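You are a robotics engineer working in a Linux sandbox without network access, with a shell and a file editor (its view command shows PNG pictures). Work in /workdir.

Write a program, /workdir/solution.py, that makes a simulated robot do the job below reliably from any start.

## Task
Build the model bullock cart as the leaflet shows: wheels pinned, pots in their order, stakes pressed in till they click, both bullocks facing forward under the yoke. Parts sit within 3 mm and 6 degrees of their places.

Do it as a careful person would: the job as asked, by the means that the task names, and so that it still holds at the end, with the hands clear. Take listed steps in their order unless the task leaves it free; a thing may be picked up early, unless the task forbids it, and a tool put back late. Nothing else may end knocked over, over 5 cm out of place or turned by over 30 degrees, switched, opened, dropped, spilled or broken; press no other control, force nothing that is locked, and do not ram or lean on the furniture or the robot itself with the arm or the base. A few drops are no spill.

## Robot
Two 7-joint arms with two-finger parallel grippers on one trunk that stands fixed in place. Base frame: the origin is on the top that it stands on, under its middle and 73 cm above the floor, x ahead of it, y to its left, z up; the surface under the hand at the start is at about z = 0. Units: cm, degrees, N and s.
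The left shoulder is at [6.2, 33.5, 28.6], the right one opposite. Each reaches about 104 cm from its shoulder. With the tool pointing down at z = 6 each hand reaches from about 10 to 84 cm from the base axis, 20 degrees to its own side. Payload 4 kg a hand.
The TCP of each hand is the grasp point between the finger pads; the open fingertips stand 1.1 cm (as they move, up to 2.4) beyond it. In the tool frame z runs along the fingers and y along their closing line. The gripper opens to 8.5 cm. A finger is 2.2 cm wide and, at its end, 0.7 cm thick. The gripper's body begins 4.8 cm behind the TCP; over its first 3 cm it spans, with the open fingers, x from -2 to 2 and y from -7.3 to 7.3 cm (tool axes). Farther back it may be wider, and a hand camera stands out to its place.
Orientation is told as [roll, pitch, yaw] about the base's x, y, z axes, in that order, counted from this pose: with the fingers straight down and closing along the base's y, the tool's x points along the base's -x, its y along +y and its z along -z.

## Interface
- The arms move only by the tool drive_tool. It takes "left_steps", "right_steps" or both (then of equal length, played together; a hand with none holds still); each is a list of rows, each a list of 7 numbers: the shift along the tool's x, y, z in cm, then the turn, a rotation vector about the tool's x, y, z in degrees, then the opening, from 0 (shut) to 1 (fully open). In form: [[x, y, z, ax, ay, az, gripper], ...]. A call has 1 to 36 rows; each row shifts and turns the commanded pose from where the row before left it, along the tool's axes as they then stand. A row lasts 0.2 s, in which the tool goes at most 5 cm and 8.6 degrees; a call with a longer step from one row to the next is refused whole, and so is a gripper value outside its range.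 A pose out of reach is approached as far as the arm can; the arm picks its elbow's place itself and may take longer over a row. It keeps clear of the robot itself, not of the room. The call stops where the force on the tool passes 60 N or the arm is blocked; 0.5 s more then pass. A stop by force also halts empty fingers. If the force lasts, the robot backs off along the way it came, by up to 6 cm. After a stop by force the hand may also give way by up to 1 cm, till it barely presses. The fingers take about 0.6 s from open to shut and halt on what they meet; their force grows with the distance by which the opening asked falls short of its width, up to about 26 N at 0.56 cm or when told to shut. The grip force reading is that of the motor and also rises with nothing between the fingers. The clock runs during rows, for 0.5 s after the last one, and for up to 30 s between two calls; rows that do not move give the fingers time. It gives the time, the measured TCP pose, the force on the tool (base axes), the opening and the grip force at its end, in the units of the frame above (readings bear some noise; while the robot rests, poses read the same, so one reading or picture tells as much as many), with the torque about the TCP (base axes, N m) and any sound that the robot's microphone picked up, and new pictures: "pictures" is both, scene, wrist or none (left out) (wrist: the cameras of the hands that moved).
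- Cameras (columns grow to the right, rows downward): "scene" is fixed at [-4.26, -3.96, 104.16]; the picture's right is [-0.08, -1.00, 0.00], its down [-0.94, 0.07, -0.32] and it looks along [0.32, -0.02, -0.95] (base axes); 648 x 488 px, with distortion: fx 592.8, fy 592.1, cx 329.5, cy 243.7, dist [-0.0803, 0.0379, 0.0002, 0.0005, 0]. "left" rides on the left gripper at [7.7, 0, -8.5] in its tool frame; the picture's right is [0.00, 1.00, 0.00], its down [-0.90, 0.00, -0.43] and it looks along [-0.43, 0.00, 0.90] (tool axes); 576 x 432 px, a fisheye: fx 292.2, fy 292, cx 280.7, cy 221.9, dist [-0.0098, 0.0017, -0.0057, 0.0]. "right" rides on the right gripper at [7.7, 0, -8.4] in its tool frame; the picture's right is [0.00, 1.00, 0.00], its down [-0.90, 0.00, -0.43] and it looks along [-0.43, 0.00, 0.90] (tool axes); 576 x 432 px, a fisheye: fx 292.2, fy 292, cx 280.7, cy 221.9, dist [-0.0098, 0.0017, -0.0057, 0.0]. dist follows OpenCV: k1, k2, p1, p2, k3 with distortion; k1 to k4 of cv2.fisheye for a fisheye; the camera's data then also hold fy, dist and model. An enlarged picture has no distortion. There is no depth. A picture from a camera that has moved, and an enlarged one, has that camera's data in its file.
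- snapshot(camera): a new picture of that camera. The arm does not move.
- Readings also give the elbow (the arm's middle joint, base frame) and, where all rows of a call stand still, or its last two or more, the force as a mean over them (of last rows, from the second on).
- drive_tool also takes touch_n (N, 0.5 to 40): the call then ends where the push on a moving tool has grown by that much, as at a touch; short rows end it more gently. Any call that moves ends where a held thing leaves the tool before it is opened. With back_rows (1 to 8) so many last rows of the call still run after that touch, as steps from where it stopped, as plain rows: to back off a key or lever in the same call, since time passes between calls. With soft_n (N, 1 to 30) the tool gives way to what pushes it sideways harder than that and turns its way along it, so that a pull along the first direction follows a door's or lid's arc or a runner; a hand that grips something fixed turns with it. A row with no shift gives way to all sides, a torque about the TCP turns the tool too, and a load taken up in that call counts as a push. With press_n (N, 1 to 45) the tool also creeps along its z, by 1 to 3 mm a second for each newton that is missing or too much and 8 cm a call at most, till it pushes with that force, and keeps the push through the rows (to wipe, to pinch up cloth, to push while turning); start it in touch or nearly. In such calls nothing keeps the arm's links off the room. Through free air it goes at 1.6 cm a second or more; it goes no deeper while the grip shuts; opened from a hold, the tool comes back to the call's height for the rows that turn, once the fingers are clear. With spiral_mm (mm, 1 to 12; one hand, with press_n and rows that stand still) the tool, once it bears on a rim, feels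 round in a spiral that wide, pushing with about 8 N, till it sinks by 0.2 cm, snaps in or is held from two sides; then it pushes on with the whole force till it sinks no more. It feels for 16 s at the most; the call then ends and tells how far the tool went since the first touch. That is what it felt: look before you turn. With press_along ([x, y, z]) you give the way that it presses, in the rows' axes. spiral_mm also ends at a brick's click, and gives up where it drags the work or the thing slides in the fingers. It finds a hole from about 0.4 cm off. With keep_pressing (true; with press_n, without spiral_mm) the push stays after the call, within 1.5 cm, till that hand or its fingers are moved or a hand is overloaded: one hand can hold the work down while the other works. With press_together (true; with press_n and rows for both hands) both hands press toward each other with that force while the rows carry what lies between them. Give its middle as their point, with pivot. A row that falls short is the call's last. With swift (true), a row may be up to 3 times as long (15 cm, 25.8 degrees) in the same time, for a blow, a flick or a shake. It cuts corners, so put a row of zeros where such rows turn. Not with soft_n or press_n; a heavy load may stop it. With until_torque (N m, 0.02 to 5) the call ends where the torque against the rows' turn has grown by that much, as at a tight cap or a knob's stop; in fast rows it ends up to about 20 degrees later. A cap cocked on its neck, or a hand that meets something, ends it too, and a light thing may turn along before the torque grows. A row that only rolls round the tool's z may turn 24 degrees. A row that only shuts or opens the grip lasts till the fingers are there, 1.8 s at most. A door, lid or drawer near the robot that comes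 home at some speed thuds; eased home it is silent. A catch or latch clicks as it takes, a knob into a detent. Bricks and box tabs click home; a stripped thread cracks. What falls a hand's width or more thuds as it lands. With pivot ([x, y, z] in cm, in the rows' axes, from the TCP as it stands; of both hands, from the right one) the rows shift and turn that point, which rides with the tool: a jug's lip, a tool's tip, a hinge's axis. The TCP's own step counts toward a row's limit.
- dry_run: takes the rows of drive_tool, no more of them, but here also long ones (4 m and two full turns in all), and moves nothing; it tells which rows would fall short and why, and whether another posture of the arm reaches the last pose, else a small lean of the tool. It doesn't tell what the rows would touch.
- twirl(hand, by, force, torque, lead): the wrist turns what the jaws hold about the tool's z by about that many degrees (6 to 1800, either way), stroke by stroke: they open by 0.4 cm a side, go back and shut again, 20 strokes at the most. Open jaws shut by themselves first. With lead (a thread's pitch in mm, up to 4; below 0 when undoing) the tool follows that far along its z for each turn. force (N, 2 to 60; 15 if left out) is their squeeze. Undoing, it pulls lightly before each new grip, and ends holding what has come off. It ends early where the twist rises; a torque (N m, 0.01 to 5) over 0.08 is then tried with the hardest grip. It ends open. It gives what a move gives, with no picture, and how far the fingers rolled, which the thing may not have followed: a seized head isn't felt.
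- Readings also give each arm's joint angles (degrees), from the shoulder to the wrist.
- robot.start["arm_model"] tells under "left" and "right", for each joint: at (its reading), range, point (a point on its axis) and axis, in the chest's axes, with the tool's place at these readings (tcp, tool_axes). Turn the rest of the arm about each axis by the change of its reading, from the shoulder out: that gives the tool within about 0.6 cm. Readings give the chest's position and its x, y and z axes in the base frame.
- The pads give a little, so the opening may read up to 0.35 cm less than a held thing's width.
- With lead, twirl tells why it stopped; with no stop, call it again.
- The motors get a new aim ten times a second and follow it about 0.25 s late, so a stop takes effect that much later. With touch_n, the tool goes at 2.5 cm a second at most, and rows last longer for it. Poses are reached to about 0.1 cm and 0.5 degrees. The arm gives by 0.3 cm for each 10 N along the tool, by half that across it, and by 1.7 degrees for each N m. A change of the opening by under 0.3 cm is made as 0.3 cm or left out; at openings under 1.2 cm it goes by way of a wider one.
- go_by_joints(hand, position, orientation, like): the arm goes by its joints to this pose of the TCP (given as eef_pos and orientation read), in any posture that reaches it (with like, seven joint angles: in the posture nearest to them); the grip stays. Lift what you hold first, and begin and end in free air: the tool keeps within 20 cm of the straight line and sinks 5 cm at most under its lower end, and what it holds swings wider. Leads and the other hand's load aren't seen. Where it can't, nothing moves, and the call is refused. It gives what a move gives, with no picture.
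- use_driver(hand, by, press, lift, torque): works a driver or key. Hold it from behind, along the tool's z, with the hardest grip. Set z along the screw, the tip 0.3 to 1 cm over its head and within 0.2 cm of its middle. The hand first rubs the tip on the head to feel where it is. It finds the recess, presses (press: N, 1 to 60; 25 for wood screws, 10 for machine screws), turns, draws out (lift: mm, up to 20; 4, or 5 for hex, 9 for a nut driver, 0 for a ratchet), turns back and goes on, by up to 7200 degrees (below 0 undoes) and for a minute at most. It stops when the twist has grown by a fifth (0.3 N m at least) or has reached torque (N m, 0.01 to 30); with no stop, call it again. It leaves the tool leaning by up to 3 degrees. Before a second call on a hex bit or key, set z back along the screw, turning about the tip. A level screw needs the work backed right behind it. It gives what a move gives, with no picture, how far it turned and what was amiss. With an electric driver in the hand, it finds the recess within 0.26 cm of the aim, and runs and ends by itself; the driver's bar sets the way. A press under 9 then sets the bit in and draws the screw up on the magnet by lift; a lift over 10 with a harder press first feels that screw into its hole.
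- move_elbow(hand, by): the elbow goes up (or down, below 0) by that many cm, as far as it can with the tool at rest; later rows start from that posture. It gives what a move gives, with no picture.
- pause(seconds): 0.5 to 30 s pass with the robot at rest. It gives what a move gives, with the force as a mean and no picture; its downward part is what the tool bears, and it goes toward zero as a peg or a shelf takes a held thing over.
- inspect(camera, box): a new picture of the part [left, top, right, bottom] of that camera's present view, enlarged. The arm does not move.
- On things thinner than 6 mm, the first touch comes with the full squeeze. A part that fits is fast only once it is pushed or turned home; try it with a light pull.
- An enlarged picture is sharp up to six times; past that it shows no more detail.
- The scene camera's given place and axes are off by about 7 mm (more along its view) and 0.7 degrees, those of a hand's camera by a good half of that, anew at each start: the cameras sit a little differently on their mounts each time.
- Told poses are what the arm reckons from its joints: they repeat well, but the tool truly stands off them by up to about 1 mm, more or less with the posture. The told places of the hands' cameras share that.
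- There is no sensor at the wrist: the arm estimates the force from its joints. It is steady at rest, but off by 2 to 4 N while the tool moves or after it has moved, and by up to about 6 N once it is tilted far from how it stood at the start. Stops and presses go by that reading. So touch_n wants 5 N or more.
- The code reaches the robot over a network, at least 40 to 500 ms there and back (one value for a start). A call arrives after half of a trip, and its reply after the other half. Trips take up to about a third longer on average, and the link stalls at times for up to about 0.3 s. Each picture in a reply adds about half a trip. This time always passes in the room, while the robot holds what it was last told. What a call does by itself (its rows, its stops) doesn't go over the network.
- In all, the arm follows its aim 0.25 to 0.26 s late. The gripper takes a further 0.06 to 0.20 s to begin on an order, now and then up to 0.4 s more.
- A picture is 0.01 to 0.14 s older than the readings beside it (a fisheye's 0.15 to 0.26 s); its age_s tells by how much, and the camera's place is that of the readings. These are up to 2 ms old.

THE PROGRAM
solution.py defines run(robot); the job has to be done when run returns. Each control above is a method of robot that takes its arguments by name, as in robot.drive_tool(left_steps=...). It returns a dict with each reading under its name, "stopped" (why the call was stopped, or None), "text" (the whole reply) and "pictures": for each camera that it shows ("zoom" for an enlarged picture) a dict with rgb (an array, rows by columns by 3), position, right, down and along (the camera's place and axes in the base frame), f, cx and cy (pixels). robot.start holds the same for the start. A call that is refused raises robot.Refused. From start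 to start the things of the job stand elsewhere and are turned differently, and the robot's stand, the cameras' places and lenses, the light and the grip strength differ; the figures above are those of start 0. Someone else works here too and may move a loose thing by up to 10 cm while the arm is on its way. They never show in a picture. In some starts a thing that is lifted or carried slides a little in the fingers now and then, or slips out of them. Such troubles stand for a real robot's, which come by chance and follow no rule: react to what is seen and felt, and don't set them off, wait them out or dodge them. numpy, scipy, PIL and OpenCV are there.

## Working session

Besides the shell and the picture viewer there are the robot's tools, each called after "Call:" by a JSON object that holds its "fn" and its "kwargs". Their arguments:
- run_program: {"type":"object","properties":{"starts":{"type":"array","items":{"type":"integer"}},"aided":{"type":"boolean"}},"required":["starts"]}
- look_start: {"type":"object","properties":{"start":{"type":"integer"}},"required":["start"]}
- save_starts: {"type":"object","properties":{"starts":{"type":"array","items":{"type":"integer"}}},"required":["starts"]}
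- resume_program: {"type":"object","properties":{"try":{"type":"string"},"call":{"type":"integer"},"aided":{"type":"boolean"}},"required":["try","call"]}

Start 0 reads:
clock: 0.0
left_eef_pos: [45.87, 3.66, 36.24]
left_orientation: [0.0, 0.0, 0.0]
left_ft_force: [0.0, 0.0, 0.0]
left_wrist_torque: [0.0, 0.0, 0.0]
left_width: 8.51
left_grasp_force: 0.0
left_joint angles: [24.3, 27.1, -21.5, 62.8, 9.6, 91.7, 136.6]
left_elbow: [23.51, 25.7, 66.19]
right_eef_pos: [46.88, -41.63, 27.2]
right_orientation: [0.1, 0.0, 0.0]
right_ft_force: [0.0, 0.0, 0.0]
right_wrist_torque: [0.0, 0.0, 0.0]
right_width: 8.51
right_grasp_force: 0.0
right_joint angles: [26.2, 22.0, 54.2, 94.4, -18.6, 73.3, -148.5]
right_elbow: [20.9, -26.59, 67.4]
chest position: [-0.02, 0.01, 28.58]
chest axes: [[1.0, 0.0004, 0.0], [-0.0004, 1.0, 0.0], [0.0, 0.0, 1.0]]
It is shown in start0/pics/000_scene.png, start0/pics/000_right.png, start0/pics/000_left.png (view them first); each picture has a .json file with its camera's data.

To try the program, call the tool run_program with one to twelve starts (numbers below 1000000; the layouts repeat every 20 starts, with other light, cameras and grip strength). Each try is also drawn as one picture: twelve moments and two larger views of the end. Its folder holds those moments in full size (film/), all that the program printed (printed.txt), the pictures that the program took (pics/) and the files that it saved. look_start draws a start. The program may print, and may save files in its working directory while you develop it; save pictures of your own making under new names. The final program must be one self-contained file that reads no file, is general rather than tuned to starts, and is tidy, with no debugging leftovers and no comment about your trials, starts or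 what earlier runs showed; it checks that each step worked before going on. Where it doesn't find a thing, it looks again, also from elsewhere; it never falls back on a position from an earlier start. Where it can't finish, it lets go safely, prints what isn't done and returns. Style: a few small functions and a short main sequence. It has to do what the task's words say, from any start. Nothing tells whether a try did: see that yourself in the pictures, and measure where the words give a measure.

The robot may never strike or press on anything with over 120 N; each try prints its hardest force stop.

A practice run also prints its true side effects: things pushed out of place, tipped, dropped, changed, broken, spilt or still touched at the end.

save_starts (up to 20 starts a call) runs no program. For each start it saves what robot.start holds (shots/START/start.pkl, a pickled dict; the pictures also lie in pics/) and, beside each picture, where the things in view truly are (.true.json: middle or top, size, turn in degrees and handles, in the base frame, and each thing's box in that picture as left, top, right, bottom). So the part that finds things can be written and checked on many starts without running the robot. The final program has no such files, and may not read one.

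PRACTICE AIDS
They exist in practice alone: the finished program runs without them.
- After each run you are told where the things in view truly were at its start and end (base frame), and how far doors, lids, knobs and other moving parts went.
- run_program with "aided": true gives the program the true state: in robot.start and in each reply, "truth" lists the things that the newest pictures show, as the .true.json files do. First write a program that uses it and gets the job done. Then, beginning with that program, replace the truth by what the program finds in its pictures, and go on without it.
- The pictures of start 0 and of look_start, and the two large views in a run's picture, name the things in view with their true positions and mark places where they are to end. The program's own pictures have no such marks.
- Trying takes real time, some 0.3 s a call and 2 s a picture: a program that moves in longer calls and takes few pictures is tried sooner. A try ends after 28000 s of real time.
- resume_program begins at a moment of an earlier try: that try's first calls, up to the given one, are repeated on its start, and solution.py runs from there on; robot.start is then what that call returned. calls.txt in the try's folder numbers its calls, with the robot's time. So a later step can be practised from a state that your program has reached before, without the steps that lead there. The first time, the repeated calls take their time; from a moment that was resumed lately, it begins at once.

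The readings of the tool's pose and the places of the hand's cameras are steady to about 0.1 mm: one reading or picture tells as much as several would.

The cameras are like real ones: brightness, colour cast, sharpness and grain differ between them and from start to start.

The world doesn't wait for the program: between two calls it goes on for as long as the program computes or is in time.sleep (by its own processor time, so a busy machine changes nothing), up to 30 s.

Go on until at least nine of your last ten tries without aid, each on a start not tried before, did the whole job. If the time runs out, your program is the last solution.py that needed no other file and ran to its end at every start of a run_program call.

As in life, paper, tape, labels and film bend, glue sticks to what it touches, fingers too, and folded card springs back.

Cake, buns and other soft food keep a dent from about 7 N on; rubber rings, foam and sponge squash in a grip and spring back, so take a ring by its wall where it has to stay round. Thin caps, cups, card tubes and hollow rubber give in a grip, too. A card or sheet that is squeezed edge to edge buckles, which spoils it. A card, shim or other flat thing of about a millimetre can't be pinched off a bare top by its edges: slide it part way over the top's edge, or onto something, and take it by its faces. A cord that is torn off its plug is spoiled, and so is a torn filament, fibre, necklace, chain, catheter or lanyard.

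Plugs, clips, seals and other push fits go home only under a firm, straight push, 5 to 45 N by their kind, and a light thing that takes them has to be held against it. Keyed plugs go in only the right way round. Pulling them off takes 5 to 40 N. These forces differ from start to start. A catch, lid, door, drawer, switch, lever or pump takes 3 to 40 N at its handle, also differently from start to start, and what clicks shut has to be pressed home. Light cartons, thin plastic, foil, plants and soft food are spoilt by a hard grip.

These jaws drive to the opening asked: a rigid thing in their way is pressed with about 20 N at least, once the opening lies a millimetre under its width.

```bash
cd /workdir && ls -laR . | head -50 && cat start0/pics/*.json && nproc && free -g && python3 -c "import sys, numpy, scipy, cv2, PIL; print(sys.version, numpy.__version__, scipy.__version__, cv2.__version__, PIL.__version__)"
```

```text
.:
total 16
drwxr-xr-x  4 agent agent 4096 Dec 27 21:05 .
drwxr-xr-x 22 root  root  4096 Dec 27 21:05 ..
drwxr-xr-x  2 agent agent 4096 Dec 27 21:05 pics
drwxr-xr-x  3 agent agent 4096 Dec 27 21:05 start0

./pics:
total 8
drwxr-xr-x 2 agent agent 4096 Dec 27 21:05 .
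drwxr-xr-x 4 agent agent 4096 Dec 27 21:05 ..

./start0:
total 12
drwxr-xr-x 3 agent agent 4096 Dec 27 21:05 .
drwxr-xr-x 4 agent agent 4096 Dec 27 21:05 ..
drwxr-xr-x 2 agent agent 4096 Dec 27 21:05 pics

./start0/pics:
total 1056
drwxr-xr-x 2 agent agent   4096 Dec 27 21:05 .
drwxr-xr-x 3 agent agent   4096 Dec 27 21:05 ..
-rw-r--r-- 1 agent agent    258 Jan  1  1970 000_left.json
-rw-r--r-- 1 agent agent 353403 Jan  1  1970 000_left.png
-rw-r--r-- 1 agent agent    266 Jan  1  1970 000_right.json
-rw-r--r-- 1 agent agent 287806 Jan  1  1970 000_right.png
-rw-r--r-- 1 agent agent    275 Jan  1  1970 000_scene.json
-rw-r--r-- 1 agent agent 409808 Jan  1  1970 000_scene.png
{"position": [38.2, 3.63, 44.71], "right": [0.0, 1.0, 0.0011], "down": [0.903, -0.0004, 0.4296], "along": [0.4296, 0.001, -0.903], "f": 292.2, "cx": 280.7, "cy": 221.9, "fy": 292.0, "dist": [-0.0098, 0.0017, -0.0057, 0.0], "model": "fisheye", "age_s": 0.224}{"position": [39.34, -41.59, 35.65], "right": [0.0008, 1.0, 0.003], "down": [0.9027, -0.0021, 0.4303], "along": [0.4303, 0.0023, -0.9027], "f": 292.2, "cx": 280.7, "cy": 221.9, "fy": 292.0, "dist": [-0.0098, 0.0017, -0.0057, 0.0], "model": "fisheye", "age_s": 0.209}{"position": [-4.26, -3.96, 104.16], "right": [-0.0753, -0.9972, 0.0], "down": [-0.9438, 0.0713, -0.3226], "along": [0.3217, -0.0243, -0.9465], "f": 592.8, "cx": 329.5, "cy": 243.7, "fy": 592.1, "dist": [-0.0803, 0.0379, 0.0002, 0.0005, 0], "model": "radial", "age_s": 0.031}2
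               total        used        free      shared  buff/cache   available
Mem:               3           0           3           0           0           3
Swap:              0           0           0
3.13.15 (main, Aug  5 2026, 12:25:43) [GCC 15.3.0] 2.3.5 1.16.1 4.12.0 12.3.0
```

View /workdir/start0/pics/000_scene.png

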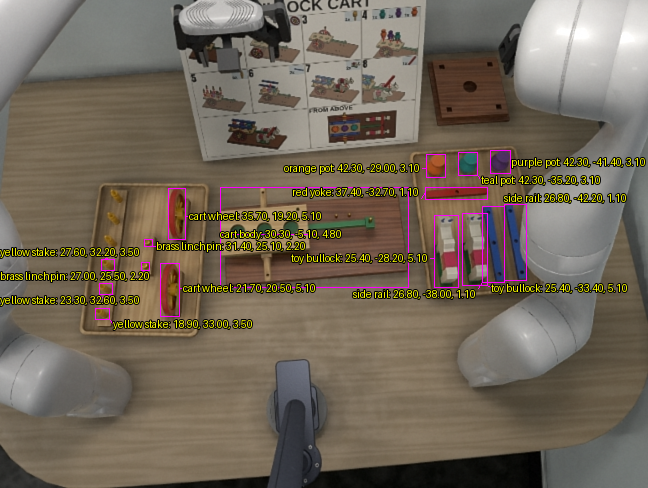

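View /workdir/start0/pics/000_right.png

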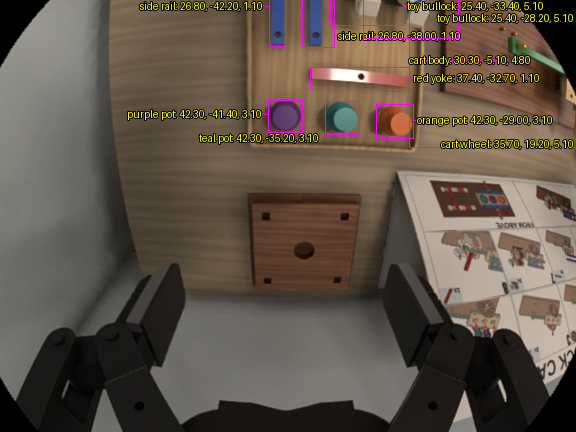

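View /workdir/start0/pics/000_left.png

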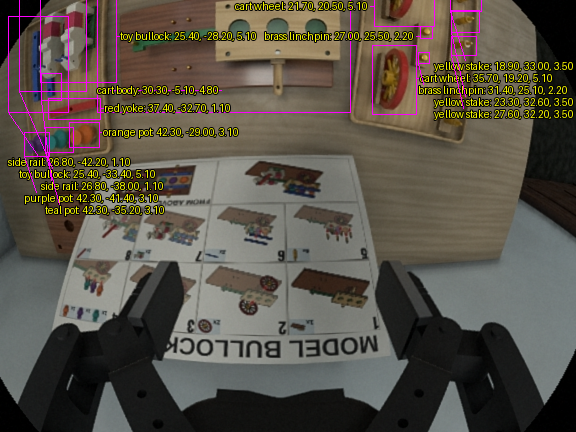

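Call:
{"fn": "save_starts", "kwargs": {"starts": [0,1,2,3,4,5,6,7,8,9,10,11,12,13,14,15,16,17,18,19]}}

```text
shots/0: start.pkl, pics/000_scene.true.json, pics/000_right.true.json, pics/000_left.true.json
shots/1: start.pkl, pics/000_scene.true.json, pics/000_right.true.json, pics/000_left.true.json
shots/2: start.pkl, pics/000_scene.true.json, pics/000_right.true.json, pics/000_left.true.json
shots/3: start.pkl, pics/000_scene.true.json, pics/000_right.true.json, pics/000_left.true.json
shots/4: start.pkl, pics/000_scene.true.json, pics/000_right.true.json, pics/000_left.true.json
shots/5: start.pkl, pics/000_scene.true.json, pics/000_right.true.json, pics/000_left.true.json
shots/6: start.pkl, pics/000_scene.true.json, pics/000_right.true.json, pics/000_left.true.json
shots/7: start.pkl, pics/000_scene.true.json, pics/000_right.true.json, pics/000_left.true.json
shots/8: start.pkl, pics/000_scene.true.json, pics/000_right.true.json, pics/000_left.true.json
shots/9: start.pkl, pics/000_scene.true.json, pics/000_right.true.json, pics/000_left.true.json
shots/10: start.pkl, pics/000_scene.true.json, pics/000_right.true.json, pics/000_left.true.json
shots/11: start.pkl, pics/000_scene.true.json, pics/000_right.true.json, pics/000_left.true.json
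shots/12: start.pkl, pics/000_scene.true.json, pics/000_right.true.json, pics/000_left.true.json
shots/13: start.pkl, pics/000_scene.true.json, pics/000_right.true.json, pics/000_left.true.json
shots/14: start.pkl, pics/000_scene.true.json, pics/000_right.true.json, pics/000_left.true.json
shots/15: start.pkl, pics/000_scene.true.json, pics/000_right.true.json, pics/000_left.true.json
shots/16: start.pkl, pics/000_scene.true.json, pics/000_right.true.json, pics/000_left.true.json
shots/17: start.pkl, pics/000_scene.true.json, pics/000_right.true.json, pics/000_left.true.json
shots/18: start.pkl, pics/000_scene.true.json, pics/000_right.true.json, pics/000_left.true.json
shots/19: start.pkl, pics/000_scene.true.json, pics/000_right.true.json, pics/000_left.true.json
```

Call:
{"fn": "look_start", "kwargs": {"start": 1}}

```text
clock: 0.0
left_eef_pos: [54.28, 2.68, 28.48]
left_orientation: [0.0, 0.0, 0.0]
left_ft_force: [0.0, 0.0, 0.0]
left_wrist_torque: [0.0, 0.0, 0.0]
left_width: 8.52
left_grasp_force: 0.1
left_joint angles: [22.0, 39.5, -22.4, 56.3, 14.1, 86.5, 139.4]
left_elbow: [30.8, 23.59, 61.19]
right_eef_pos: [43.76, -46.32, 25.77]
right_orientation: [0.0, 0.0, 0.0]
right_ft_force: [0.0, 0.0, 0.0]
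right_wrist_torque: [0.0, 0.0, 0.0]
right_width: 8.52
right_grasp_force: 0.2
right_joint angles: [10.5, 17.3, 39.6, 99.0, -11.8, 68.0, -147.6]
right_elbow: [18.81, -31.3, 68.6]
chest position: [0.0, -0.0, 28.56]
chest axes: [[1.0, 0.0004, 0.0], [-0.0004, 1.0, 0.0], [0.0, 0.0, 1.0]]
pictures: runs/002_start1/pics/000_scene.png, runs/002_start1/pics/000_right.png, runs/002_start1/pics/000_left.png
```

```bash
cd /workdir && python3 -m json.tool shots/0/pics/000_scene.true.json | tr -d ' \n' | sed 's/},/},\n/g'; echo; python3 -c "
import pickle
d=pickle.load(open('shots/0/start.pkl','rb'))
for k,v in d.items():
    if k=='pictures':
        for c,p in v.items(): print(c,{a:(b if a!='rgb' else b.shape) for a,b in p.items()})
    else: print(k,v)
"
```

```text
{"time_s":0.0,"things":[{"name":"cartbody","centre":[30.3,-5.1,4.8],"size":[33.0,17.4,9.6],"yaw":-90.0,"tilt":0,"foot_top_z":[0.0,9.7],"box":[220,187,408,287]},
{"name":"cartwheel","centre":[21.7,20.5,5.1],"size":[9.0,2.2,9.0],"yaw":-5.0,"tilt":0,"foot_top_z":[0.6,9.6],"box":[160,263,179,316]},
{"name":"brasslinchpin","centre":[27.0,25.5,2.2],"size":[1.2,1.2,2.8],"yaw":-5.0,"tilt":0,"foot_top_z":[0.8,3.6],"box":[141,262,149,270]},
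{"name":"siderail","centre":[26.8,-42.2,1.1],"size":[14.4,1.4,1.0],"yaw":0.0,"tilt":0,"foot_top_z":[0.6,1.6],"box":[504,204,526,280]},
{"name":"toybullock","centre":[25.4,-33.4,5.1],"size":[11.9,2.3,9.1],"yaw":0.0,"tilt":0,"foot_top_z":[0.6,9.7],"box":[462,213,487,285]},
{"name":"cartwheel","centre":[35.7,19.2,5.1],"size":[9.0,2.2,9.0],"yaw":-5.0,"tilt":0,"foot_top_z":[0.6,9.6],"box":[168,188,185,239]},
{"name":"brasslinchpin","centre":[31.4,25.1,2.2],"size":[1.2,1.2,2.8],"yaw":-5.0,"tilt":0,"foot_top_z":[0.8,3.6],"box":[144,239,152,246]},
{"name":"siderail","centre":[26.8,-38.0,1.1],"size":[14.4,1.4,1.0],"yaw":0.0,"tilt":0,"foot_top_z":[0.6,1.6],"box":[482,206,504,282]},
{"name":"toybullock","centre":[25.4,-28.2,5.1],"size":[11.9,2.3,9.1],"yaw":0.0,"tilt":0,"foot_top_z":[0.6,9.7],"box":[434,215,458,287]},
{"name":"orangepot","centre":[42.3,-29.0,3.1],"size":[3.5,3.5,5.0],"yaw":0.0,"tilt":0,"foot_top_z":[0.6,5.6],"box":[426,154,445,177]},
{"name":"purplepot","centre":[42.3,-41.4,3.1],"size":[3.5,3.5,5.0],"yaw":0.0,"tilt":0,"foot_top_z":[0.6,5.6],"box":[490,150,510,173]},
{"name":"tealpot","centre":[42.3,-35.2,3.1],"size":[3.5,3.5,5.0],"yaw":0.0,"tilt":0,"foot_top_z":[0.6,5.6],"box":[458,152,477,175]},
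{"name":"redyoke","centre":[37.4,-32.7,1.1],"size":[1.4,11.6,1.0],"yaw":0.0,"tilt":0,"foot_top_z":[0.6,1.6],"box":[425,187,487,199]},
{"name":"yellowstake","centre":[18.9,33.0,3.5],"size":[1.2,1.2,5.3],"yaw":-5.0,"tilt":0,"foot_top_z":[0.8,6.1],"box":[95,308,109,319]},
{"name":"yellowstake","centre":[23.3,32.6,3.5],"size":[1.2,1.2,5.3],"yaw":-5.0,"tilt":0,"foot_top_z":[0.8,6.1],"box":[99,283,112,294]},
{"name":"yellowstake","centre":[27.6,32.2,3.5],"size":[1.2,1.2,5.3],"yaw":-5.0,"tilt":0,"foot_top_z":[0.8,6.1],"box":[101,259,114,270]}]}
stopped None
text clock: 0.0
left_eef_pos: [45.87, 3.66, 36.24]
left_orientation: [0.0, 0.0, 0.0]
left_ft_force: [0.0, 0.0, 0.0]
left_wrist_torque: [0.0, 0.0, 0.0]
left_width: 8.51
left_grasp_force: 0.0
left_joint angles: [24.3, 27.1, -21.5, 62.8, 9.6, 91.7, 136.6]
left_elbow: [23.51, 25.7, 66.19]
right_eef_pos: [46.88, -41.63, 27.2]
right_orientation: [0.1, 0.0, 0.0]
right_ft_force: [0.0, 0.0, 0.0]
right_wrist_torque: [0.0, 0.0, 0.0]
right_width: 8.51
right_grasp_force: 0.0
right_joint angles: [26.2, 22.0, 54.2, 94.4, -18.6, 73.3, -148.5]
right_elbow: [20.9, -26.59, 67.4]
chest position: [-0.02, 0.01, 28.58]
chest axes: [[1.0, 0.0004, 0.0], [-0.0004, 1.0, 0.0], [0.0, 0.0, 1.0]]
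clock 0.0
left_eef_pos [45.87, 3.66, 36.24]
left_orientation [0.0, 0.0, 0.0]
left_ft_force [0.0, 0.0, 0.0]
left_wrist_torque [0.0, 0.0, 0.0]
left_width 8.51
left_grasp_force 0.0
left_joint angles [24.3, 27.1, -21.5, 62.8, 9.6, 91.7, 136.6]
left_elbow [23.51, 25.7, 66.19]
right_eef_pos [46.88, -41.63, 27.2]
right_orientation [0.1, 0.0, 0.0]
right_ft_force [0.0, 0.0, 0.0]
right_wrist_torque [0.0, 0.0, 0.0]
right_width 8.51
right_grasp_force 0.0
right_joint angles [26.2, 22.0, 54.2, 94.4, -18.6, 73.3, -148.5]
right_elbow [20.9, -26.59, 67.4]
chest position [-0.02, 0.01, 28.58]
chest axes [[1.0, 0.0004, 0.0], [-0.0004, 1.0, 0.0], [0.0, 0.0, 1.0]]
scene {'position': array([ -4.26,  -3.96, 104.16]), 'right': array([-0.0753, -0.9972,  0.    ]), 'down': array([-0.9438,  0.0713, -0.3226]), 'along': array([ 0.3217, -0.0243, -0.9465]), 'f': 592.8, 'cx': 329.5, 'cy': 243.7, 'fy': 592.1, 'dist': array([-0.0803,  0.0379,  0.0002,  0.0005,  0.    ]), 'model': 'radial', 'age_s': 0.031, 'rgb': (488, 648, 3)}
right {'position': array([ 39.34, -41.59,  35.65]), 'right': array([8.e-04, 1.e+00, 3.e-03]), 'down': array([ 0.9027, -0.0021,  0.4303]), 'along': array([ 0.4303,  0.0023, -0.9027]), 'f': 292.2, 'cx': 280.7, 'cy': 221.9, 'fy': 292.0, 'dist': array([-0.0098,  0.0017, -0.0057,  0.    ]), 'model': 'fisheye', 'age_s': 0.209, 'rgb': (432, 576, 3)}
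left {'position': array([38.2 ,  3.63, 44.71]), 'right': array([0.    , 1.    , 0.0011]), 'down': array([ 9.030e-01, -4.000e-04,  4.296e-01]), 'along': array([ 0.4296,  0.001 , -0.903 ]), 'f': 292.2, 'cx': 280.7, 'cy': 221.9, 'fy': 292.0, 'dist': array([-0.0098,  0.0017, -0.0057,  0.    ]), 'model': 'fisheye', 'age_s': 0.224, 'rgb': (432, 576, 3)}
arm_model {'left': {'at': [24.34, 27.09, -21.55, 62.81, 9.62, 91.75, 136.57], 'range': [[-175.0, 175.0], [-126.0, 126.0], [-175.0, 175.0], [2.0, 145.0], [-175.0, 175.0], [-117.0, 117.0], [-175.0, 175.0]], 'point': [[6.0, 33.0, -12.83], [6.22, 33.49, 0.0], [15.21, 30.12, 18.73], [23.51, 25.72, 37.57], [38.21, 10.95, 38.3], [45.89, 3.66, 38.62], [45.87, 3.65, 21.87]], 'axis': [[0.0, 0.0, -1.0], [0.4121, 0.9111, 0.0], [0.4149, -0.1877, 0.8903], [0.6812, 0.7127, -0.1672], [0.7261, -0.687, 0.03], [0.6873, 0.7264, -0.0002], [-0.0005, 0.0002, -1.0]], 'slides': [False, False, False, False, False, False, False], 'tcp': [45.86, 3.65, 7.67], 'tool_axes': [[-1.0, -0.0002, 0.0005], [-0.0002, 1.0, 0.0002], [-0.0005, 0.0002, -1.0]]}, 'right': {'at': [26.15, 21.96, 54.23, 94.36, -18.61, 73.28, -148.49], 'range': [[-175.0, 175.0], [-126.0, 126.0], [-175.0, 175.0], [2.0, 145.0], [-175.0, 175.0], [-117.0, 117.0], [-175.0, 175.0]], 'point': [[6.0, -33.0, -12.83], [6.24, -33.48, 0.0], [13.58, -30.59, 19.51], [20.91, -26.57, 38.83], [38.19, -36.46, 32.63], [46.84, -41.75, 29.57], [46.86, -41.69, 12.83]], 'axis': [[0.0, 0.0, 1.0], [-0.4408, 0.8976, 0.0], [-0.3357, -0.1648, -0.9274], [0.4178, 0.8564, -0.3035], [-0.8163, 0.5005, 0.2885], [0.5233, 0.8522, 0.0022], [-0.0004, -0.0023, 1.0]], 'slides': [False, False, False, False, False, False, False], 'tcp': [46.87, -41.66, -1.38], 'tool_axes': [[-1.0, 0.0007, -0.0004], [0.0007, 1.0, 0.0023], [0.0004, 0.0023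, -1.0]]}}
```

```bash
cd /workdir && mkdir -p v && python3 -c "
import cv2, numpy as np
for j in range(0,20,4):
    ims=[cv2.imread(f'shots/{i}/pics/000_scene.png') for i in range(j,j+4)]
    m=np.vstack([np.hstack(ims[:2]),np.hstack(ims[2:])])
    cv2.imwrite(f'v/scenes{j}.png',m)
"
```

```text
(no output)
```

View /workdir/v/scenes0.png

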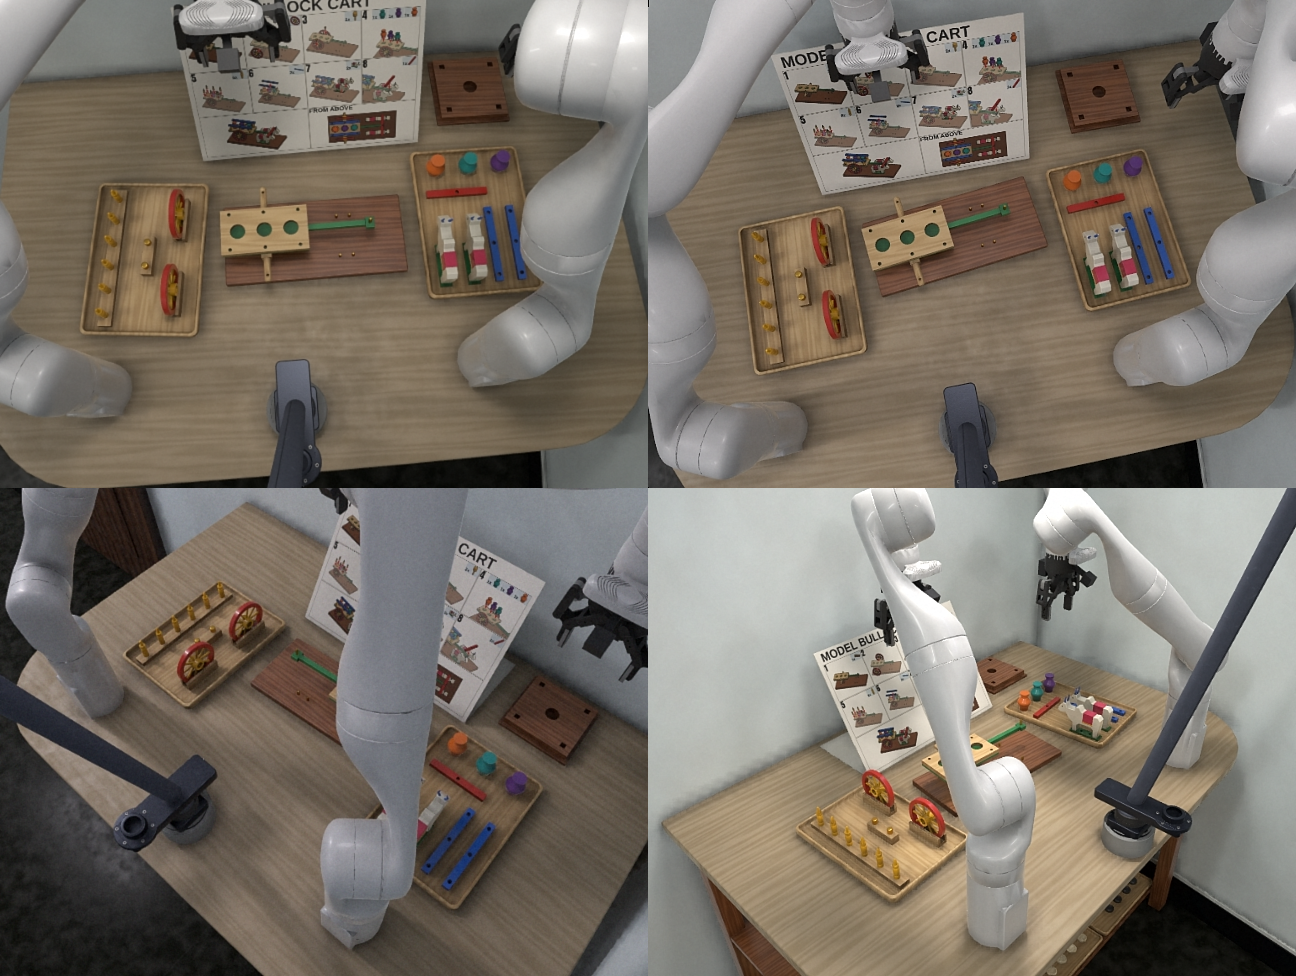

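View /workdir/v/scenes4.png

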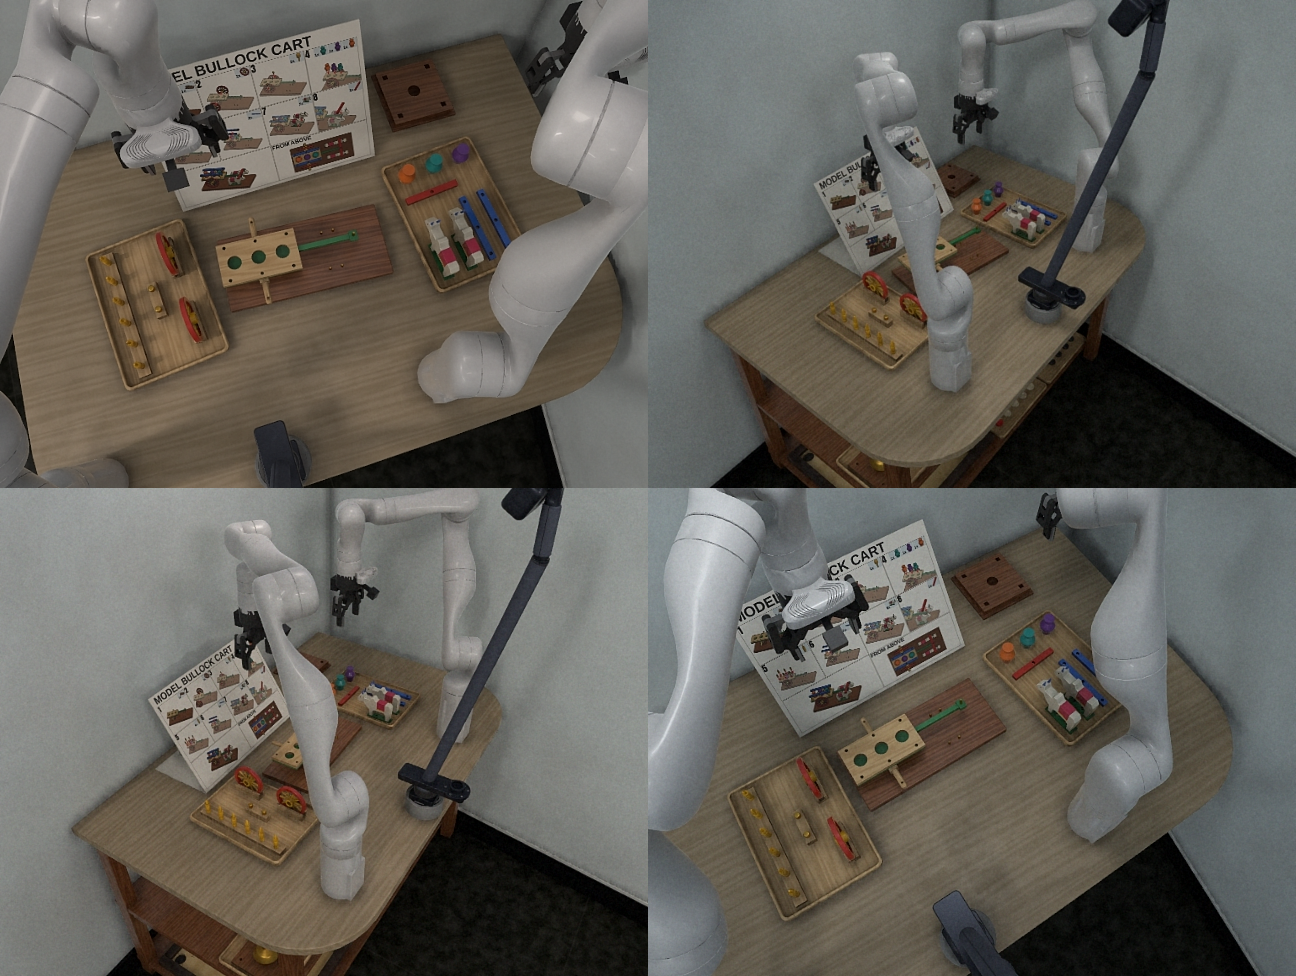

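```bash
cd /workdir && python3 -c "
import json,pickle
for s in range(20):
    th={}
    for c in ['scene','left','right']:
        for t in json.load(open(f'shots/{s}/pics/000_{c}.true.json'))['things']:
            th[(t['name'],tuple(t['centre']))]=t
    d=pickle.load(open(f'shots/{s}/start.pkl','rb'))
    print('== start',s,'L',d['left_eef_pos'],d['left_orientation'],'R',d['right_eef_pos'],d['right_orientation'],'chest',d['chest position'],'scene',d['pictures']['scene']['position'], 'Lpt',d['arm_model']['left']['point'][1],d['arm_model']['right']['point'][1])
    names=sorted(set(k[0] for k in th))
    out=[]
    for n in names:
        out.append(n.split()[0][:4]+n.split()[-1][:3]+':'+' '.join('%.1f,%.1f@%d'%(t['centre'][0],t['centre'][1],t['yaw']) for k,t in th.items() if k[0]==n))
    print('  '+' | '.join(out))
"
```

```text
== start 0 L [45.87, 3.66, 36.24] [0.0, 0.0, 0.0] R [46.88, -41.63, 27.2] [0.1, 0.0, 0.0] chest [-0.02, 0.01, 28.58] scene [ -4.26  -3.96 104.16] Lpt [6.22, 33.49, 0.0] [6.24, -33.48, 0.0]
  braslin:27.0,25.5@-5 31.4,25.1@-5 | cartbod:30.3,-5.1@-90 | cartwhe:21.7,20.5@-5 35.7,19.2@-5 | oranpot:42.3,-29.0@0 | purppot:42.3,-41.4@0 | redyok:37.4,-32.7@0 | siderai:26.8,-42.2@0 26.8,-38.0@0 | tealpot:42.3,-35.2@0 | toybul:25.4,-33.4@0 25.4,-28.2@0 | yellsta:18.9,33.0@-5 23.3,32.6@-5 27.6,32.2@-5
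== start 1 L [54.28, 2.68, 28.48] [0.0, 0.0, 0.0] R [43.76, -46.32, 25.77] [0.0, 0.0, 0.0] chest [0.0, -0.0, 28.56] scene [  5.34  -3.21 105.36] Lpt [6.2, 33.5, 0.0] [6.1, -33.53, 0.0]
  braslin:28.4,25.9@2 32.8,26.0@2 | cartbod:35.4,-4.0@-83 | cartwhe:23.8,20.3@2 37.8,20.7@2 | oranpot:41.3,-28.4@3 | purppot:41.9,-40.7@3 | redyok:36.6,-32.3@3 | siderai:26.5,-42.3@3 26.2,-38.2@3 | tealpot:41.6,-34.5@3 | toybul:24.6,-33.6@3 24.3,-28.4@3 | yellsta:19.5,32.3@2 23.8,32.5@2 28.2,32.6@2
== start 2 L [45.94, -1.13, 36.34] [0.0, 0.1, 0.0] R [47.05, -40.33, 33.47] [0.0, -0.1, 0.1] chest [-0.0, 0.0, 28.56] scene [-11.7  -43.73  91.45] Lpt [6.35, 33.41, 0.0] [6.33, -33.42, 0.0]
  braslin:27.4,26.5@0 31.8,26.5@0 | cartbod:35.8,-4.5@93 | cartwhe:22.6,21.0@0 36.6,21.1@0 | oranpot:41.5,-28.6@0 | purppot:41.5,-41.0@0 | redyok:36.6,-32.3@0 | siderai:26.0,-41.8@0 26.0,-37.6@0 | tealpot:41.5,-34.8@0 | toybul:24.5,-33.0@0 24.5,-27.8@0 | yellsta:18.6,33.2@0 23.0,33.2@0 27.4,33.2@0
== start 3 L [53.92, 6.81, 30.52] [0.0, 0.0, 0.2] R [43.1, -33.11, 26.72] [0.0, -0.1, 0.1] chest [-0.01, -0.0, 28.58] scene [-37.66  83.92  82.99] Lpt [6.13, 33.52, 0.0] [5.58, -32.67, 0.0]
  braslin:34.3,31.4@2 38.7,31.5@2 | cartbod:35.5,0.6@-96 | cartwhe:29.7,25.7@2 43.7,26.2@2 | oranpot:46.0,-25.1@5 | purppot:47.0,-37.4@5 | redyok:41.4,-29.2@5 | siderai:31.7,-39.5@5 31.3,-35.3@5 | tealpot:46.5,-31.2@5 | toybul:29.5,-30.9@5 29.0,-25.7@5 | yellsta:25.3,37.7@2 29.7,37.9@2 34.1,38.1@2
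== start 4 L [46.03, -0.85, 36.39] [-0.1, -0.1, 0.1] R [42.65, -60.41, 33.77] [-0.1, -0.1, 0.0] chest [0.02, 0.0, 28.59] scene [  7.1  -11.21 108.19] Lpt [6.37, 33.39, 0.0] [5.82, -33.51, 0.0]
  braslin:34.1,15.1@5 38.4,15.5@5 | cartbod:36.1,-14.9@-94 | cartwhe:29.8,9.2@5 43.7,10.5@5 | oranpot:46.0,-40.1@5 | purppot:47.1,-52.4@5 | redyok:41.5,-44.2@5 | siderai:31.7,-54.5@5 31.3,-50.3@5 | tealpot:46.6,-46.2@5 | toybul:29.5,-45.9@5 29.1,-40.7@5 | yellsta:24.7,20.9@5 29.0,21.4@5 33.4,21.8@5
== start 5 L [44.45, 11.72, 30.57] [0.0, 0.0, 0.0] R [46.83, -27.68, 25.99] [-0.1, -0.3, 0.1] chest [0.01, -0.01, 28.58] scene [-54.91 104.13 118.82] Lpt [6.07, 33.53, 0.0] [5.66, -33.41, 0.0]
  braslin:29.6,30.3@0 34.0,30.3@0 | cartbod:32.0,0.3@-102 | cartwhe:24.8,24.8@0 38.8,24.8@0 | oranpot:41.2,-23.9@1 | purppot:41.3,-36.3@1 | redyok:36.3,-27.6@1 | siderai:25.9,-37.3@1 25.8,-33.1@1 | tealpot:41.3,-30.1@1 | toybul:24.3,-28.5@1 24.2,-23.3@1 | yellsta:20.8,37.0@0 25.2,37.0@0 29.6,37.0@0
== start 6 L [45.23, 8.21, 36.26] [0.0, 0.0, 0.0] R [43.25, -32.98, 29.36] [0.0, -0.1, 0.0] chest [-0.0, 0.0, 28.59] scene [-39.29 109.48 116.61] Lpt [6.18, 33.51, 0.0] [6.46, -32.72, 0.0]
  braslin:33.1,26.1@-1 37.5,26.1@-1 | cartbod:37.1,-3.7@-87 | cartwhe:28.2,20.7@-1 42.2,20.5@-1 | oranpot:46.9,-28.6@-1 | purppot:46.8,-41.0@-1 | redyok:42.0,-32.2@-1 | siderai:31.3,-41.6@-1 31.3,-37.4@-1 | tealpot:46.8,-34.8@-1 | toybul:29.9,-32.8@-1 30.0,-27.6@-1 | yellsta:24.5,33.0@-1 28.9,32.9@-1 33.3,32.8@-1
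== start 7 L [45.76, -4.14, 36.29] [0.0, 0.0, 0.0] R [49.82, -54.82, 29.47] [-0.1, 0.0, 0.1] chest [-0.01, 0.0, 28.58] scene [ -3.31   1.41 100.98] Lpt [6.37, 33.39, 0.0] [5.98, -33.54, 0.0]
  braslin:32.5,15.9@-1 36.9,15.8@-1 | cartbod:38.0,-13.1@-90 | cartwhe:27.6,10.5@-1 41.6,10.2@-1 | oranpot:45.3,-39.6@7 | purppot:46.7,-51.9@7 | redyok:40.9,-43.8@7 | siderai:31.4,-54.5@7 30.9,-50.3@7 | tealpot:46.0,-45.7@7 | toybul:29.0,-45.9@7 28.4,-40.7@7 | yellsta:23.8,22.7@-1 28.2,22.7@-1 32.6,22.6@-1
== start 8 L [54.31, -1.88, 28.46] [0.0, 0.0, 0.0] R [42.5, -61.93, 32.09] [0.0, 0.0, 0.0] chest [0.02, -0.02, 28.58] scene [-8.92 -0.6  80.26] Lpt [6.29, 33.45, 0.0] [5.78, -33.49, 0.0]
  braslin:27.4,20.1@-3 31.8,19.8@-3 | cartbod:34.5,-10.2@-84 | cartwhe:22.3,14.8@-3 36.3,14.1@-3 | oranpot:42.3,-34.0@0 | purppot:42.3,-46.4@0 | redyok:37.4,-37.7@0 | siderai:26.8,-47.2@0 26.8,-43.0@0 | tealpot:42.3,-40.2@0 | toybul:25.4,-38.4@0 25.4,-33.2@0 | yellsta:19.0,27.2@-3 23.4,27.0@-3 27.8,26.7@-3
== start 9 L [45.95, -0.62, 36.31] [0.0, 0.0, 0.0] R [42.0, -45.83, 31.43] [0.0, 0.0, 0.0] chest [0.02, -0.01, 28.58] scene [ -1.34   4.19 103.82] Lpt [6.39, 33.37, 0.0] [6.18, -33.51, 0.0]
  braslin:22.9,16.4@-4 27.3,16.1@-4 | cartbod:28.5,-15.0@-82 | cartwhe:17.8,11.3@-4 31.7,10.3@-4 | oranpot:37.3,-39.0@0 | purppot:37.3,-51.4@0 | redyok:32.4,-42.7@0 | siderai:21.8,-52.2@0 21.8,-48.0@0 | tealpot:37.3,-45.2@0 | toybul:20.4,-43.4@0 20.4,-38.2@0 | yellsta:14.6,23.7@-4 19.0,23.4@-4 23.4,23.1@-4
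== start 10 L [54.3, -2.38, 29.17] [0.0, 0.0, 0.0] R [39.39, -48.78, 35.15] [0.0, 0.0, 0.0] chest [0.02, -0.0, 28.58] scene [  7.76  -3.8  105.33] Lpt [6.26, 33.47, 0.0] [6.03, -33.54, 0.0]
  braslin:33.0,20.8@0 37.4,20.8@0 | cartbod:37.5,-10.9@-92 | cartwhe:28.2,15.3@0 42.2,15.3@0 | oranpot:46.1,-34.4@0 | purppot:46.0,-46.8@0 | redyok:41.1,-38.0@0 | siderai:30.5,-47.5@0 30.5,-43.3@0 | tealpot:46.0,-40.6@0 | toybul:29.1,-38.7@0 29.1,-33.5@0 | yellsta:24.2,27.5@0 28.6,27.5@0 33.0,27.5@0
== start 11 L [43.19, 15.67, 32.9] [0.0, 0.0, 0.0] R [42.69, -17.09, 34.29] [0.0, 0.0, 0.0] chest [0.01, 0.01, 28.59] scene [ 3.31 78.35 65.52] Lpt [6.03, 33.54, 0.0] [5.9, -33.53, 0.0]
  braslin:33.1,36.6@2 37.5,36.8@2 | cartbod:38.2,4.6@-84 | cartwhe:28.6,30.9@2 42.6,31.4@2 | oranpot:46.5,-20.4@-1 | purppot:46.4,-32.8@-1 | redyok:41.6,-24.0@-1 | siderai:30.9,-33.4@-1 30.9,-29.2@-1 | tealpot:46.5,-26.6@-1 | toybul:29.5,-24.6@-1 29.6,-19.4@-1 | yellsta:24.1,42.9@2 28.5,43.1@2 32.9,43.3@2
== start 12 L [45.97, -1.04, 36.31] [0.0, 0.0, 0.0] R [48.72, -53.26, 32.97] [0.0, -0.1, 0.0] chest [0.0, 0.01, 28.6] scene [ -4.82  -4.36 109.4 ] Lpt [6.35, 33.41, 0.0] [6.03, -33.54, 0.0]
  braslin:28.8,24.0@0 33.2,24.0@0 | cartbod:32.6,-5.0@-95 | cartwhe:24.0,18.5@0 38.0,18.5@0 | oranpot:42.3,-29.0@0 | purppot:42.3,-41.4@0 | redyok:37.4,-32.7@0 | siderai:26.8,-42.2@0 26.8,-38.0@0 | tealpot:42.3,-35.2@0 | toybul:25.4,-33.4@0 25.4,-28.2@0 | yellsta:20.0,30.7@0 24.4,30.7@0 28.8,30.7@0
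== start 13 L [37.23, -4.99, 44.28] [0.0, 0.0, 0.0] R [44.7, -60.54, 26.37] [-0.1, 0.0, 0.1] chest [-0.0, 0.01, 28.57] scene [  1.17   1.12 109.71] Lpt [6.4, 33.36, 0.0] [5.8, -33.5, 0.0]
  braslin:27.6,15.1@2 32.0,15.3@2 | cartbod:30.0,-14.1@-93 | cartwhe:23.0,9.5@2 37.0,10.0@2 | oranpot:42.1,-37.6@1 | purppot:42.3,-50.0@1 | redyok:37.3,-41.3@1 | siderai:26.8,-51.0@1 26.8,-46.8@1 | tealpot:42.2,-43.8@1 | toybul:25.2,-42.2@1 25.2,-37.0@1 | yellsta:18.5,21.5@2 22.9,21.7@2 27.3,21.8@2
== start 14 L [45.75, -4.52, 36.3] [0.0, 0.0, 0.0] R [40.99, -41.78, 32.01] [0.0, -0.1, 0.1] chest [-0.02, 0.01, 28.59] scene [ -2.03   1.6  101.18] Lpt [6.38, 33.38, 0.0] [6.41, -33.35, 0.0]
  braslin:33.5,20.1@0 37.9,20.1@0 | cartbod:37.8,-9.2@-92 | cartwhe:28.6,14.6@0 42.6,14.6@0 | oranpot:45.7,-32.4@4 | purppot:46.5,-44.8@4 | redyok:41.0,-36.5@4 | siderai:31.1,-46.7@4 30.8,-42.5@4 | tealpot:46.1,-38.6@4 | toybul:29.1,-38.0@4 28.7,-32.8@4 | yellsta:24.7,26.8@0 29.1,26.8@0 33.5,26.8@0
== start 15 L [35.92, 11.06, 35.15] [0.0, 0.0, 0.0] R [45.23, -30.14, 32.2] [0.0, -0.1, 0.2] chest [-0.02, -0.01, 28.59] scene [10.64 70.56 72.64] Lpt [6.15, 33.52, 0.0] [5.61, -33.37, 0.0]
  braslin:32.1,31.4@-3 36.5,31.2@-3 | cartbod:39.8,0.0@-80 | cartwhe:27.0,26.2@-3 41.0,25.5@-3 | oranpot:47.3,-24.0@0 | purppot:47.3,-36.4@0 | redyok:42.4,-27.7@0 | siderai:31.8,-37.2@0 31.8,-33.0@0 | tealpot:47.3,-30.2@0 | toybul:30.4,-28.4@0 30.4,-23.2@0 | yellsta:23.6,38.5@-3 28.0,38.3@-3 32.4,38.1@-3
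== start 16 L [45.94, -0.26, 36.31] [0.0, 0.0, -0.1] R [48.67, -51.36, 34.18] [-0.1, 0.0, 0.1] chest [0.01, 0.02, 28.58] scene [-21.93  33.67  73.8 ] Lpt [6.35, 33.41, 0.0] [6.06, -33.53, 0.0]
  braslin:34.6,15.3@0 39.0,15.3@0 | cartbod:38.3,-14.5@-85 | cartwhe:29.8,9.8@0 43.8,9.8@0 | oranpot:47.2,-38.6@-2 | purppot:46.7,-51.0@-2 | redyok:42.2,-42.1@-2 | siderai:31.2,-51.2@-2 31.3,-47.0@-2 | tealpot:46.9,-44.8@-2 | toybul:30.1,-42.3@-2 30.3,-37.1@-2 | yellsta:25.8,22.0@0 30.2,22.0@0 34.6,22.0@0
== start 17 L [45.92, -2.04, 36.28] [0.0, 0.0, 0.1] R [39.73, -37.13, 35.34] [-0.1, -0.1, 0.0] chest [0.01, -0.01, 28.58] scene [  6.77  -1.8  105.91] Lpt [6.31, 33.44, 0.0] [6.51, -32.83, 0.0]
  braslin:28.4,23.6@1 32.8,23.7@1 | cartbod:31.9,-5.5@-92 | cartwhe:23.7,18.0@1 37.7,18.3@1 | oranpot:41.8,-29.0@2 | purppot:42.1,-41.4@2 | redyok:37.0,-32.8@2 | siderai:26.7,-42.6@2 26.5,-38.4@2 | tealpot:41.9,-35.2@2 | toybul:24.9,-33.9@2 24.8,-28.7@2 | yellsta:19.5,30.1@1 23.9,30.2@1 28.3,30.3@1
== start 18 L [53.88, -7.27, 32.64] [-0.2, 0.0, 0.1] R [40.61, -60.2, 31.37] [0.0, 0.0, 0.0] chest [-0.02, 0.01, 28.57] scene [-15.31  30.7   83.13] Lpt [6.32, 33.43, 0.0] [5.76, -33.48, 0.0]
  braslin:24.4,14.7@1 28.8,14.8@1 | cartbod:24.9,-15.9@-87 | cartwhe:19.7,9.2@1 33.7,9.3@1 | oranpot:37.3,-39.0@0 | purppot:37.3,-51.4@0 | redyok:32.4,-42.7@0 | siderai:21.8,-52.2@0 21.8,-48.0@0 | tealpot:37.3,-45.2@0 | toybul:20.4,-43.4@0 20.4,-38.2@0 | yellsta:15.5,21.4@1 19.9,21.4@1 24.3,21.4@1
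== start 19 L [45.97, -1.67, 36.3] [0.0, 0.0, 0.0] R [39.93, -36.92, 34.87] [0.0, -0.1, 0.0] chest [-0.02, -0.0, 28.59] scene [-56.09  94.59 122.03] Lpt [6.37, 33.39, 0.0] [6.51, -32.83, 0.0]
  braslin:29.6,25.3@0 34.0,25.3@0 | cartbod:31.1,-4.7@-92 | cartwhe:24.8,19.8@0 38.8,19.8@0 | oranpot:41.6,-27.9@2 | purppot:42.0,-40.3@2 | redyok:36.8,-31.8@2 | siderai:26.5,-41.6@2 26.4,-37.4@2 | tealpot:41.8,-34.1@2 | toybul:24.8,-32.9@2 24.6,-27.7@2 | yellsta:20.8,32.0@0 25.2,32.0@0 29.6,32.0@0
```

```bash
cd /workdir && python3 -c "
import cv2, numpy as np
ims=[cv2.resize(cv2.imread(f'shots/{i}/pics/000_scene.png'),None,fx=0.66,fy=0.66,interpolation=cv2.INTER_AREA) for i in range(8,20)]
m=np.vstack([np.hstack(ims[j:j+4]) for j in range(0,12,4)])
cv2.imwrite(f'v/scenes8.png',m)
"
```

```text
(no output)
```

View /workdir/v/scenes8.png

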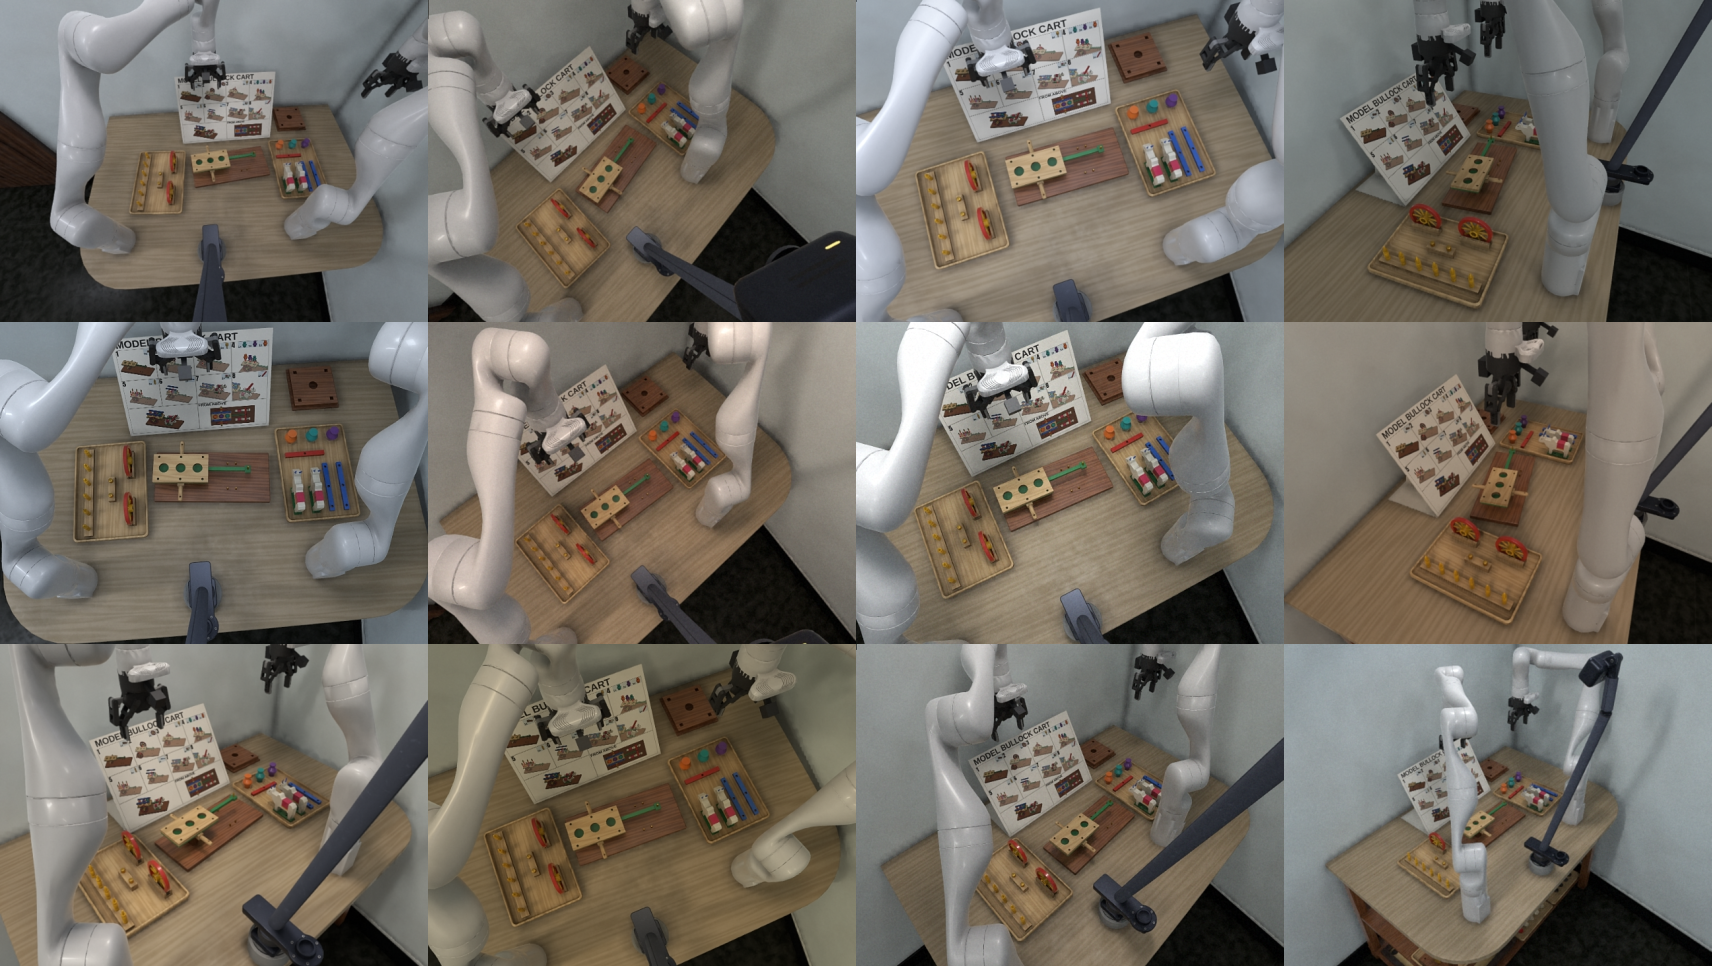

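```bash
cd /workdir && mkdir -p dev && cat > dev/explore1.py <<'EOF'
import numpy as np, cv2, pickle
from scipy.spatial.transform import Rotation as Rot
R0=np.diag([-1.,1,-1])
def rot(o): return Rot.from_euler('xyz',o,degrees=True).as_matrix()@R0
class A:
    def __init__(s,robot): s.r=robot; s.last=robot.start
    def pose(s,h): return np.array(s.last[h+'_eef_pos']),rot(s.last[h+'_orientation'])
    def go(s,h,p,o,g=1.0,**kw):
        p0,Ra=s.pose(h); Rb=rot(o); p=np.array(p,float)
        rv=Rot.from_matrix(Ra.T@Rb).as_rotvec()
        n=int(max(1,np.ceil(np.linalg.norm(p-p0)/3),np.ceil(np.degrees(np.linalg.norm(rv))/8)))
        rows=[];R=Ra
        for i in range(n):
            rows.append([*(R.T@(p-p0)/n),*np.degrees(rv/n),g]); R=R@Rot.from_rotvec(rv/n).as_matrix()
        rows.append([0,0,0,0,0,0,g])
        s.last=s.r.drive_tool(**{h+'_steps':[[float(x) for x in r] for r in rows]},**kw)
        print(h,s.last[h+'_eef_pos'],s.last[h+'_orientation'],s.last['stopped'],s.last[h+'_joint angles'])
        return s.last
def run(robot):
    a=A(robot)
    a.go('left',[38,3,36],[0,0,0])
    r=a.go('left',[38,-7,25],[0,-25,0],pictures='wrist')
    print(r['text'])
    for box in [[100,20,480,305],[100,20,290,162],[290,20,480,162],[100,162,290,305],[290,162,480,305]]:
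        r=robot.inspect(camera='left',box=box)
    print(r['text'], {k:(v if k!='rgb' else v.shape) for k,v in r['pictures']['zoom'].items()})
    a.go('left',[30,25,30],[0,0,0],pictures='both')
    for box in [[170,0,430,165],[180,0,305,85],[295,0,420,85],[190,60,315,160],[295,60,420,160]]:
        r=robot.inspect(camera='scene',box=box)
    print(r['text'], {k:(v if k!='rgb' else v.shape) for k,v in r['pictures']['zoom'].items()})
EOF
cp dev/explore1.py solution.py
```

```text
(no output)
```

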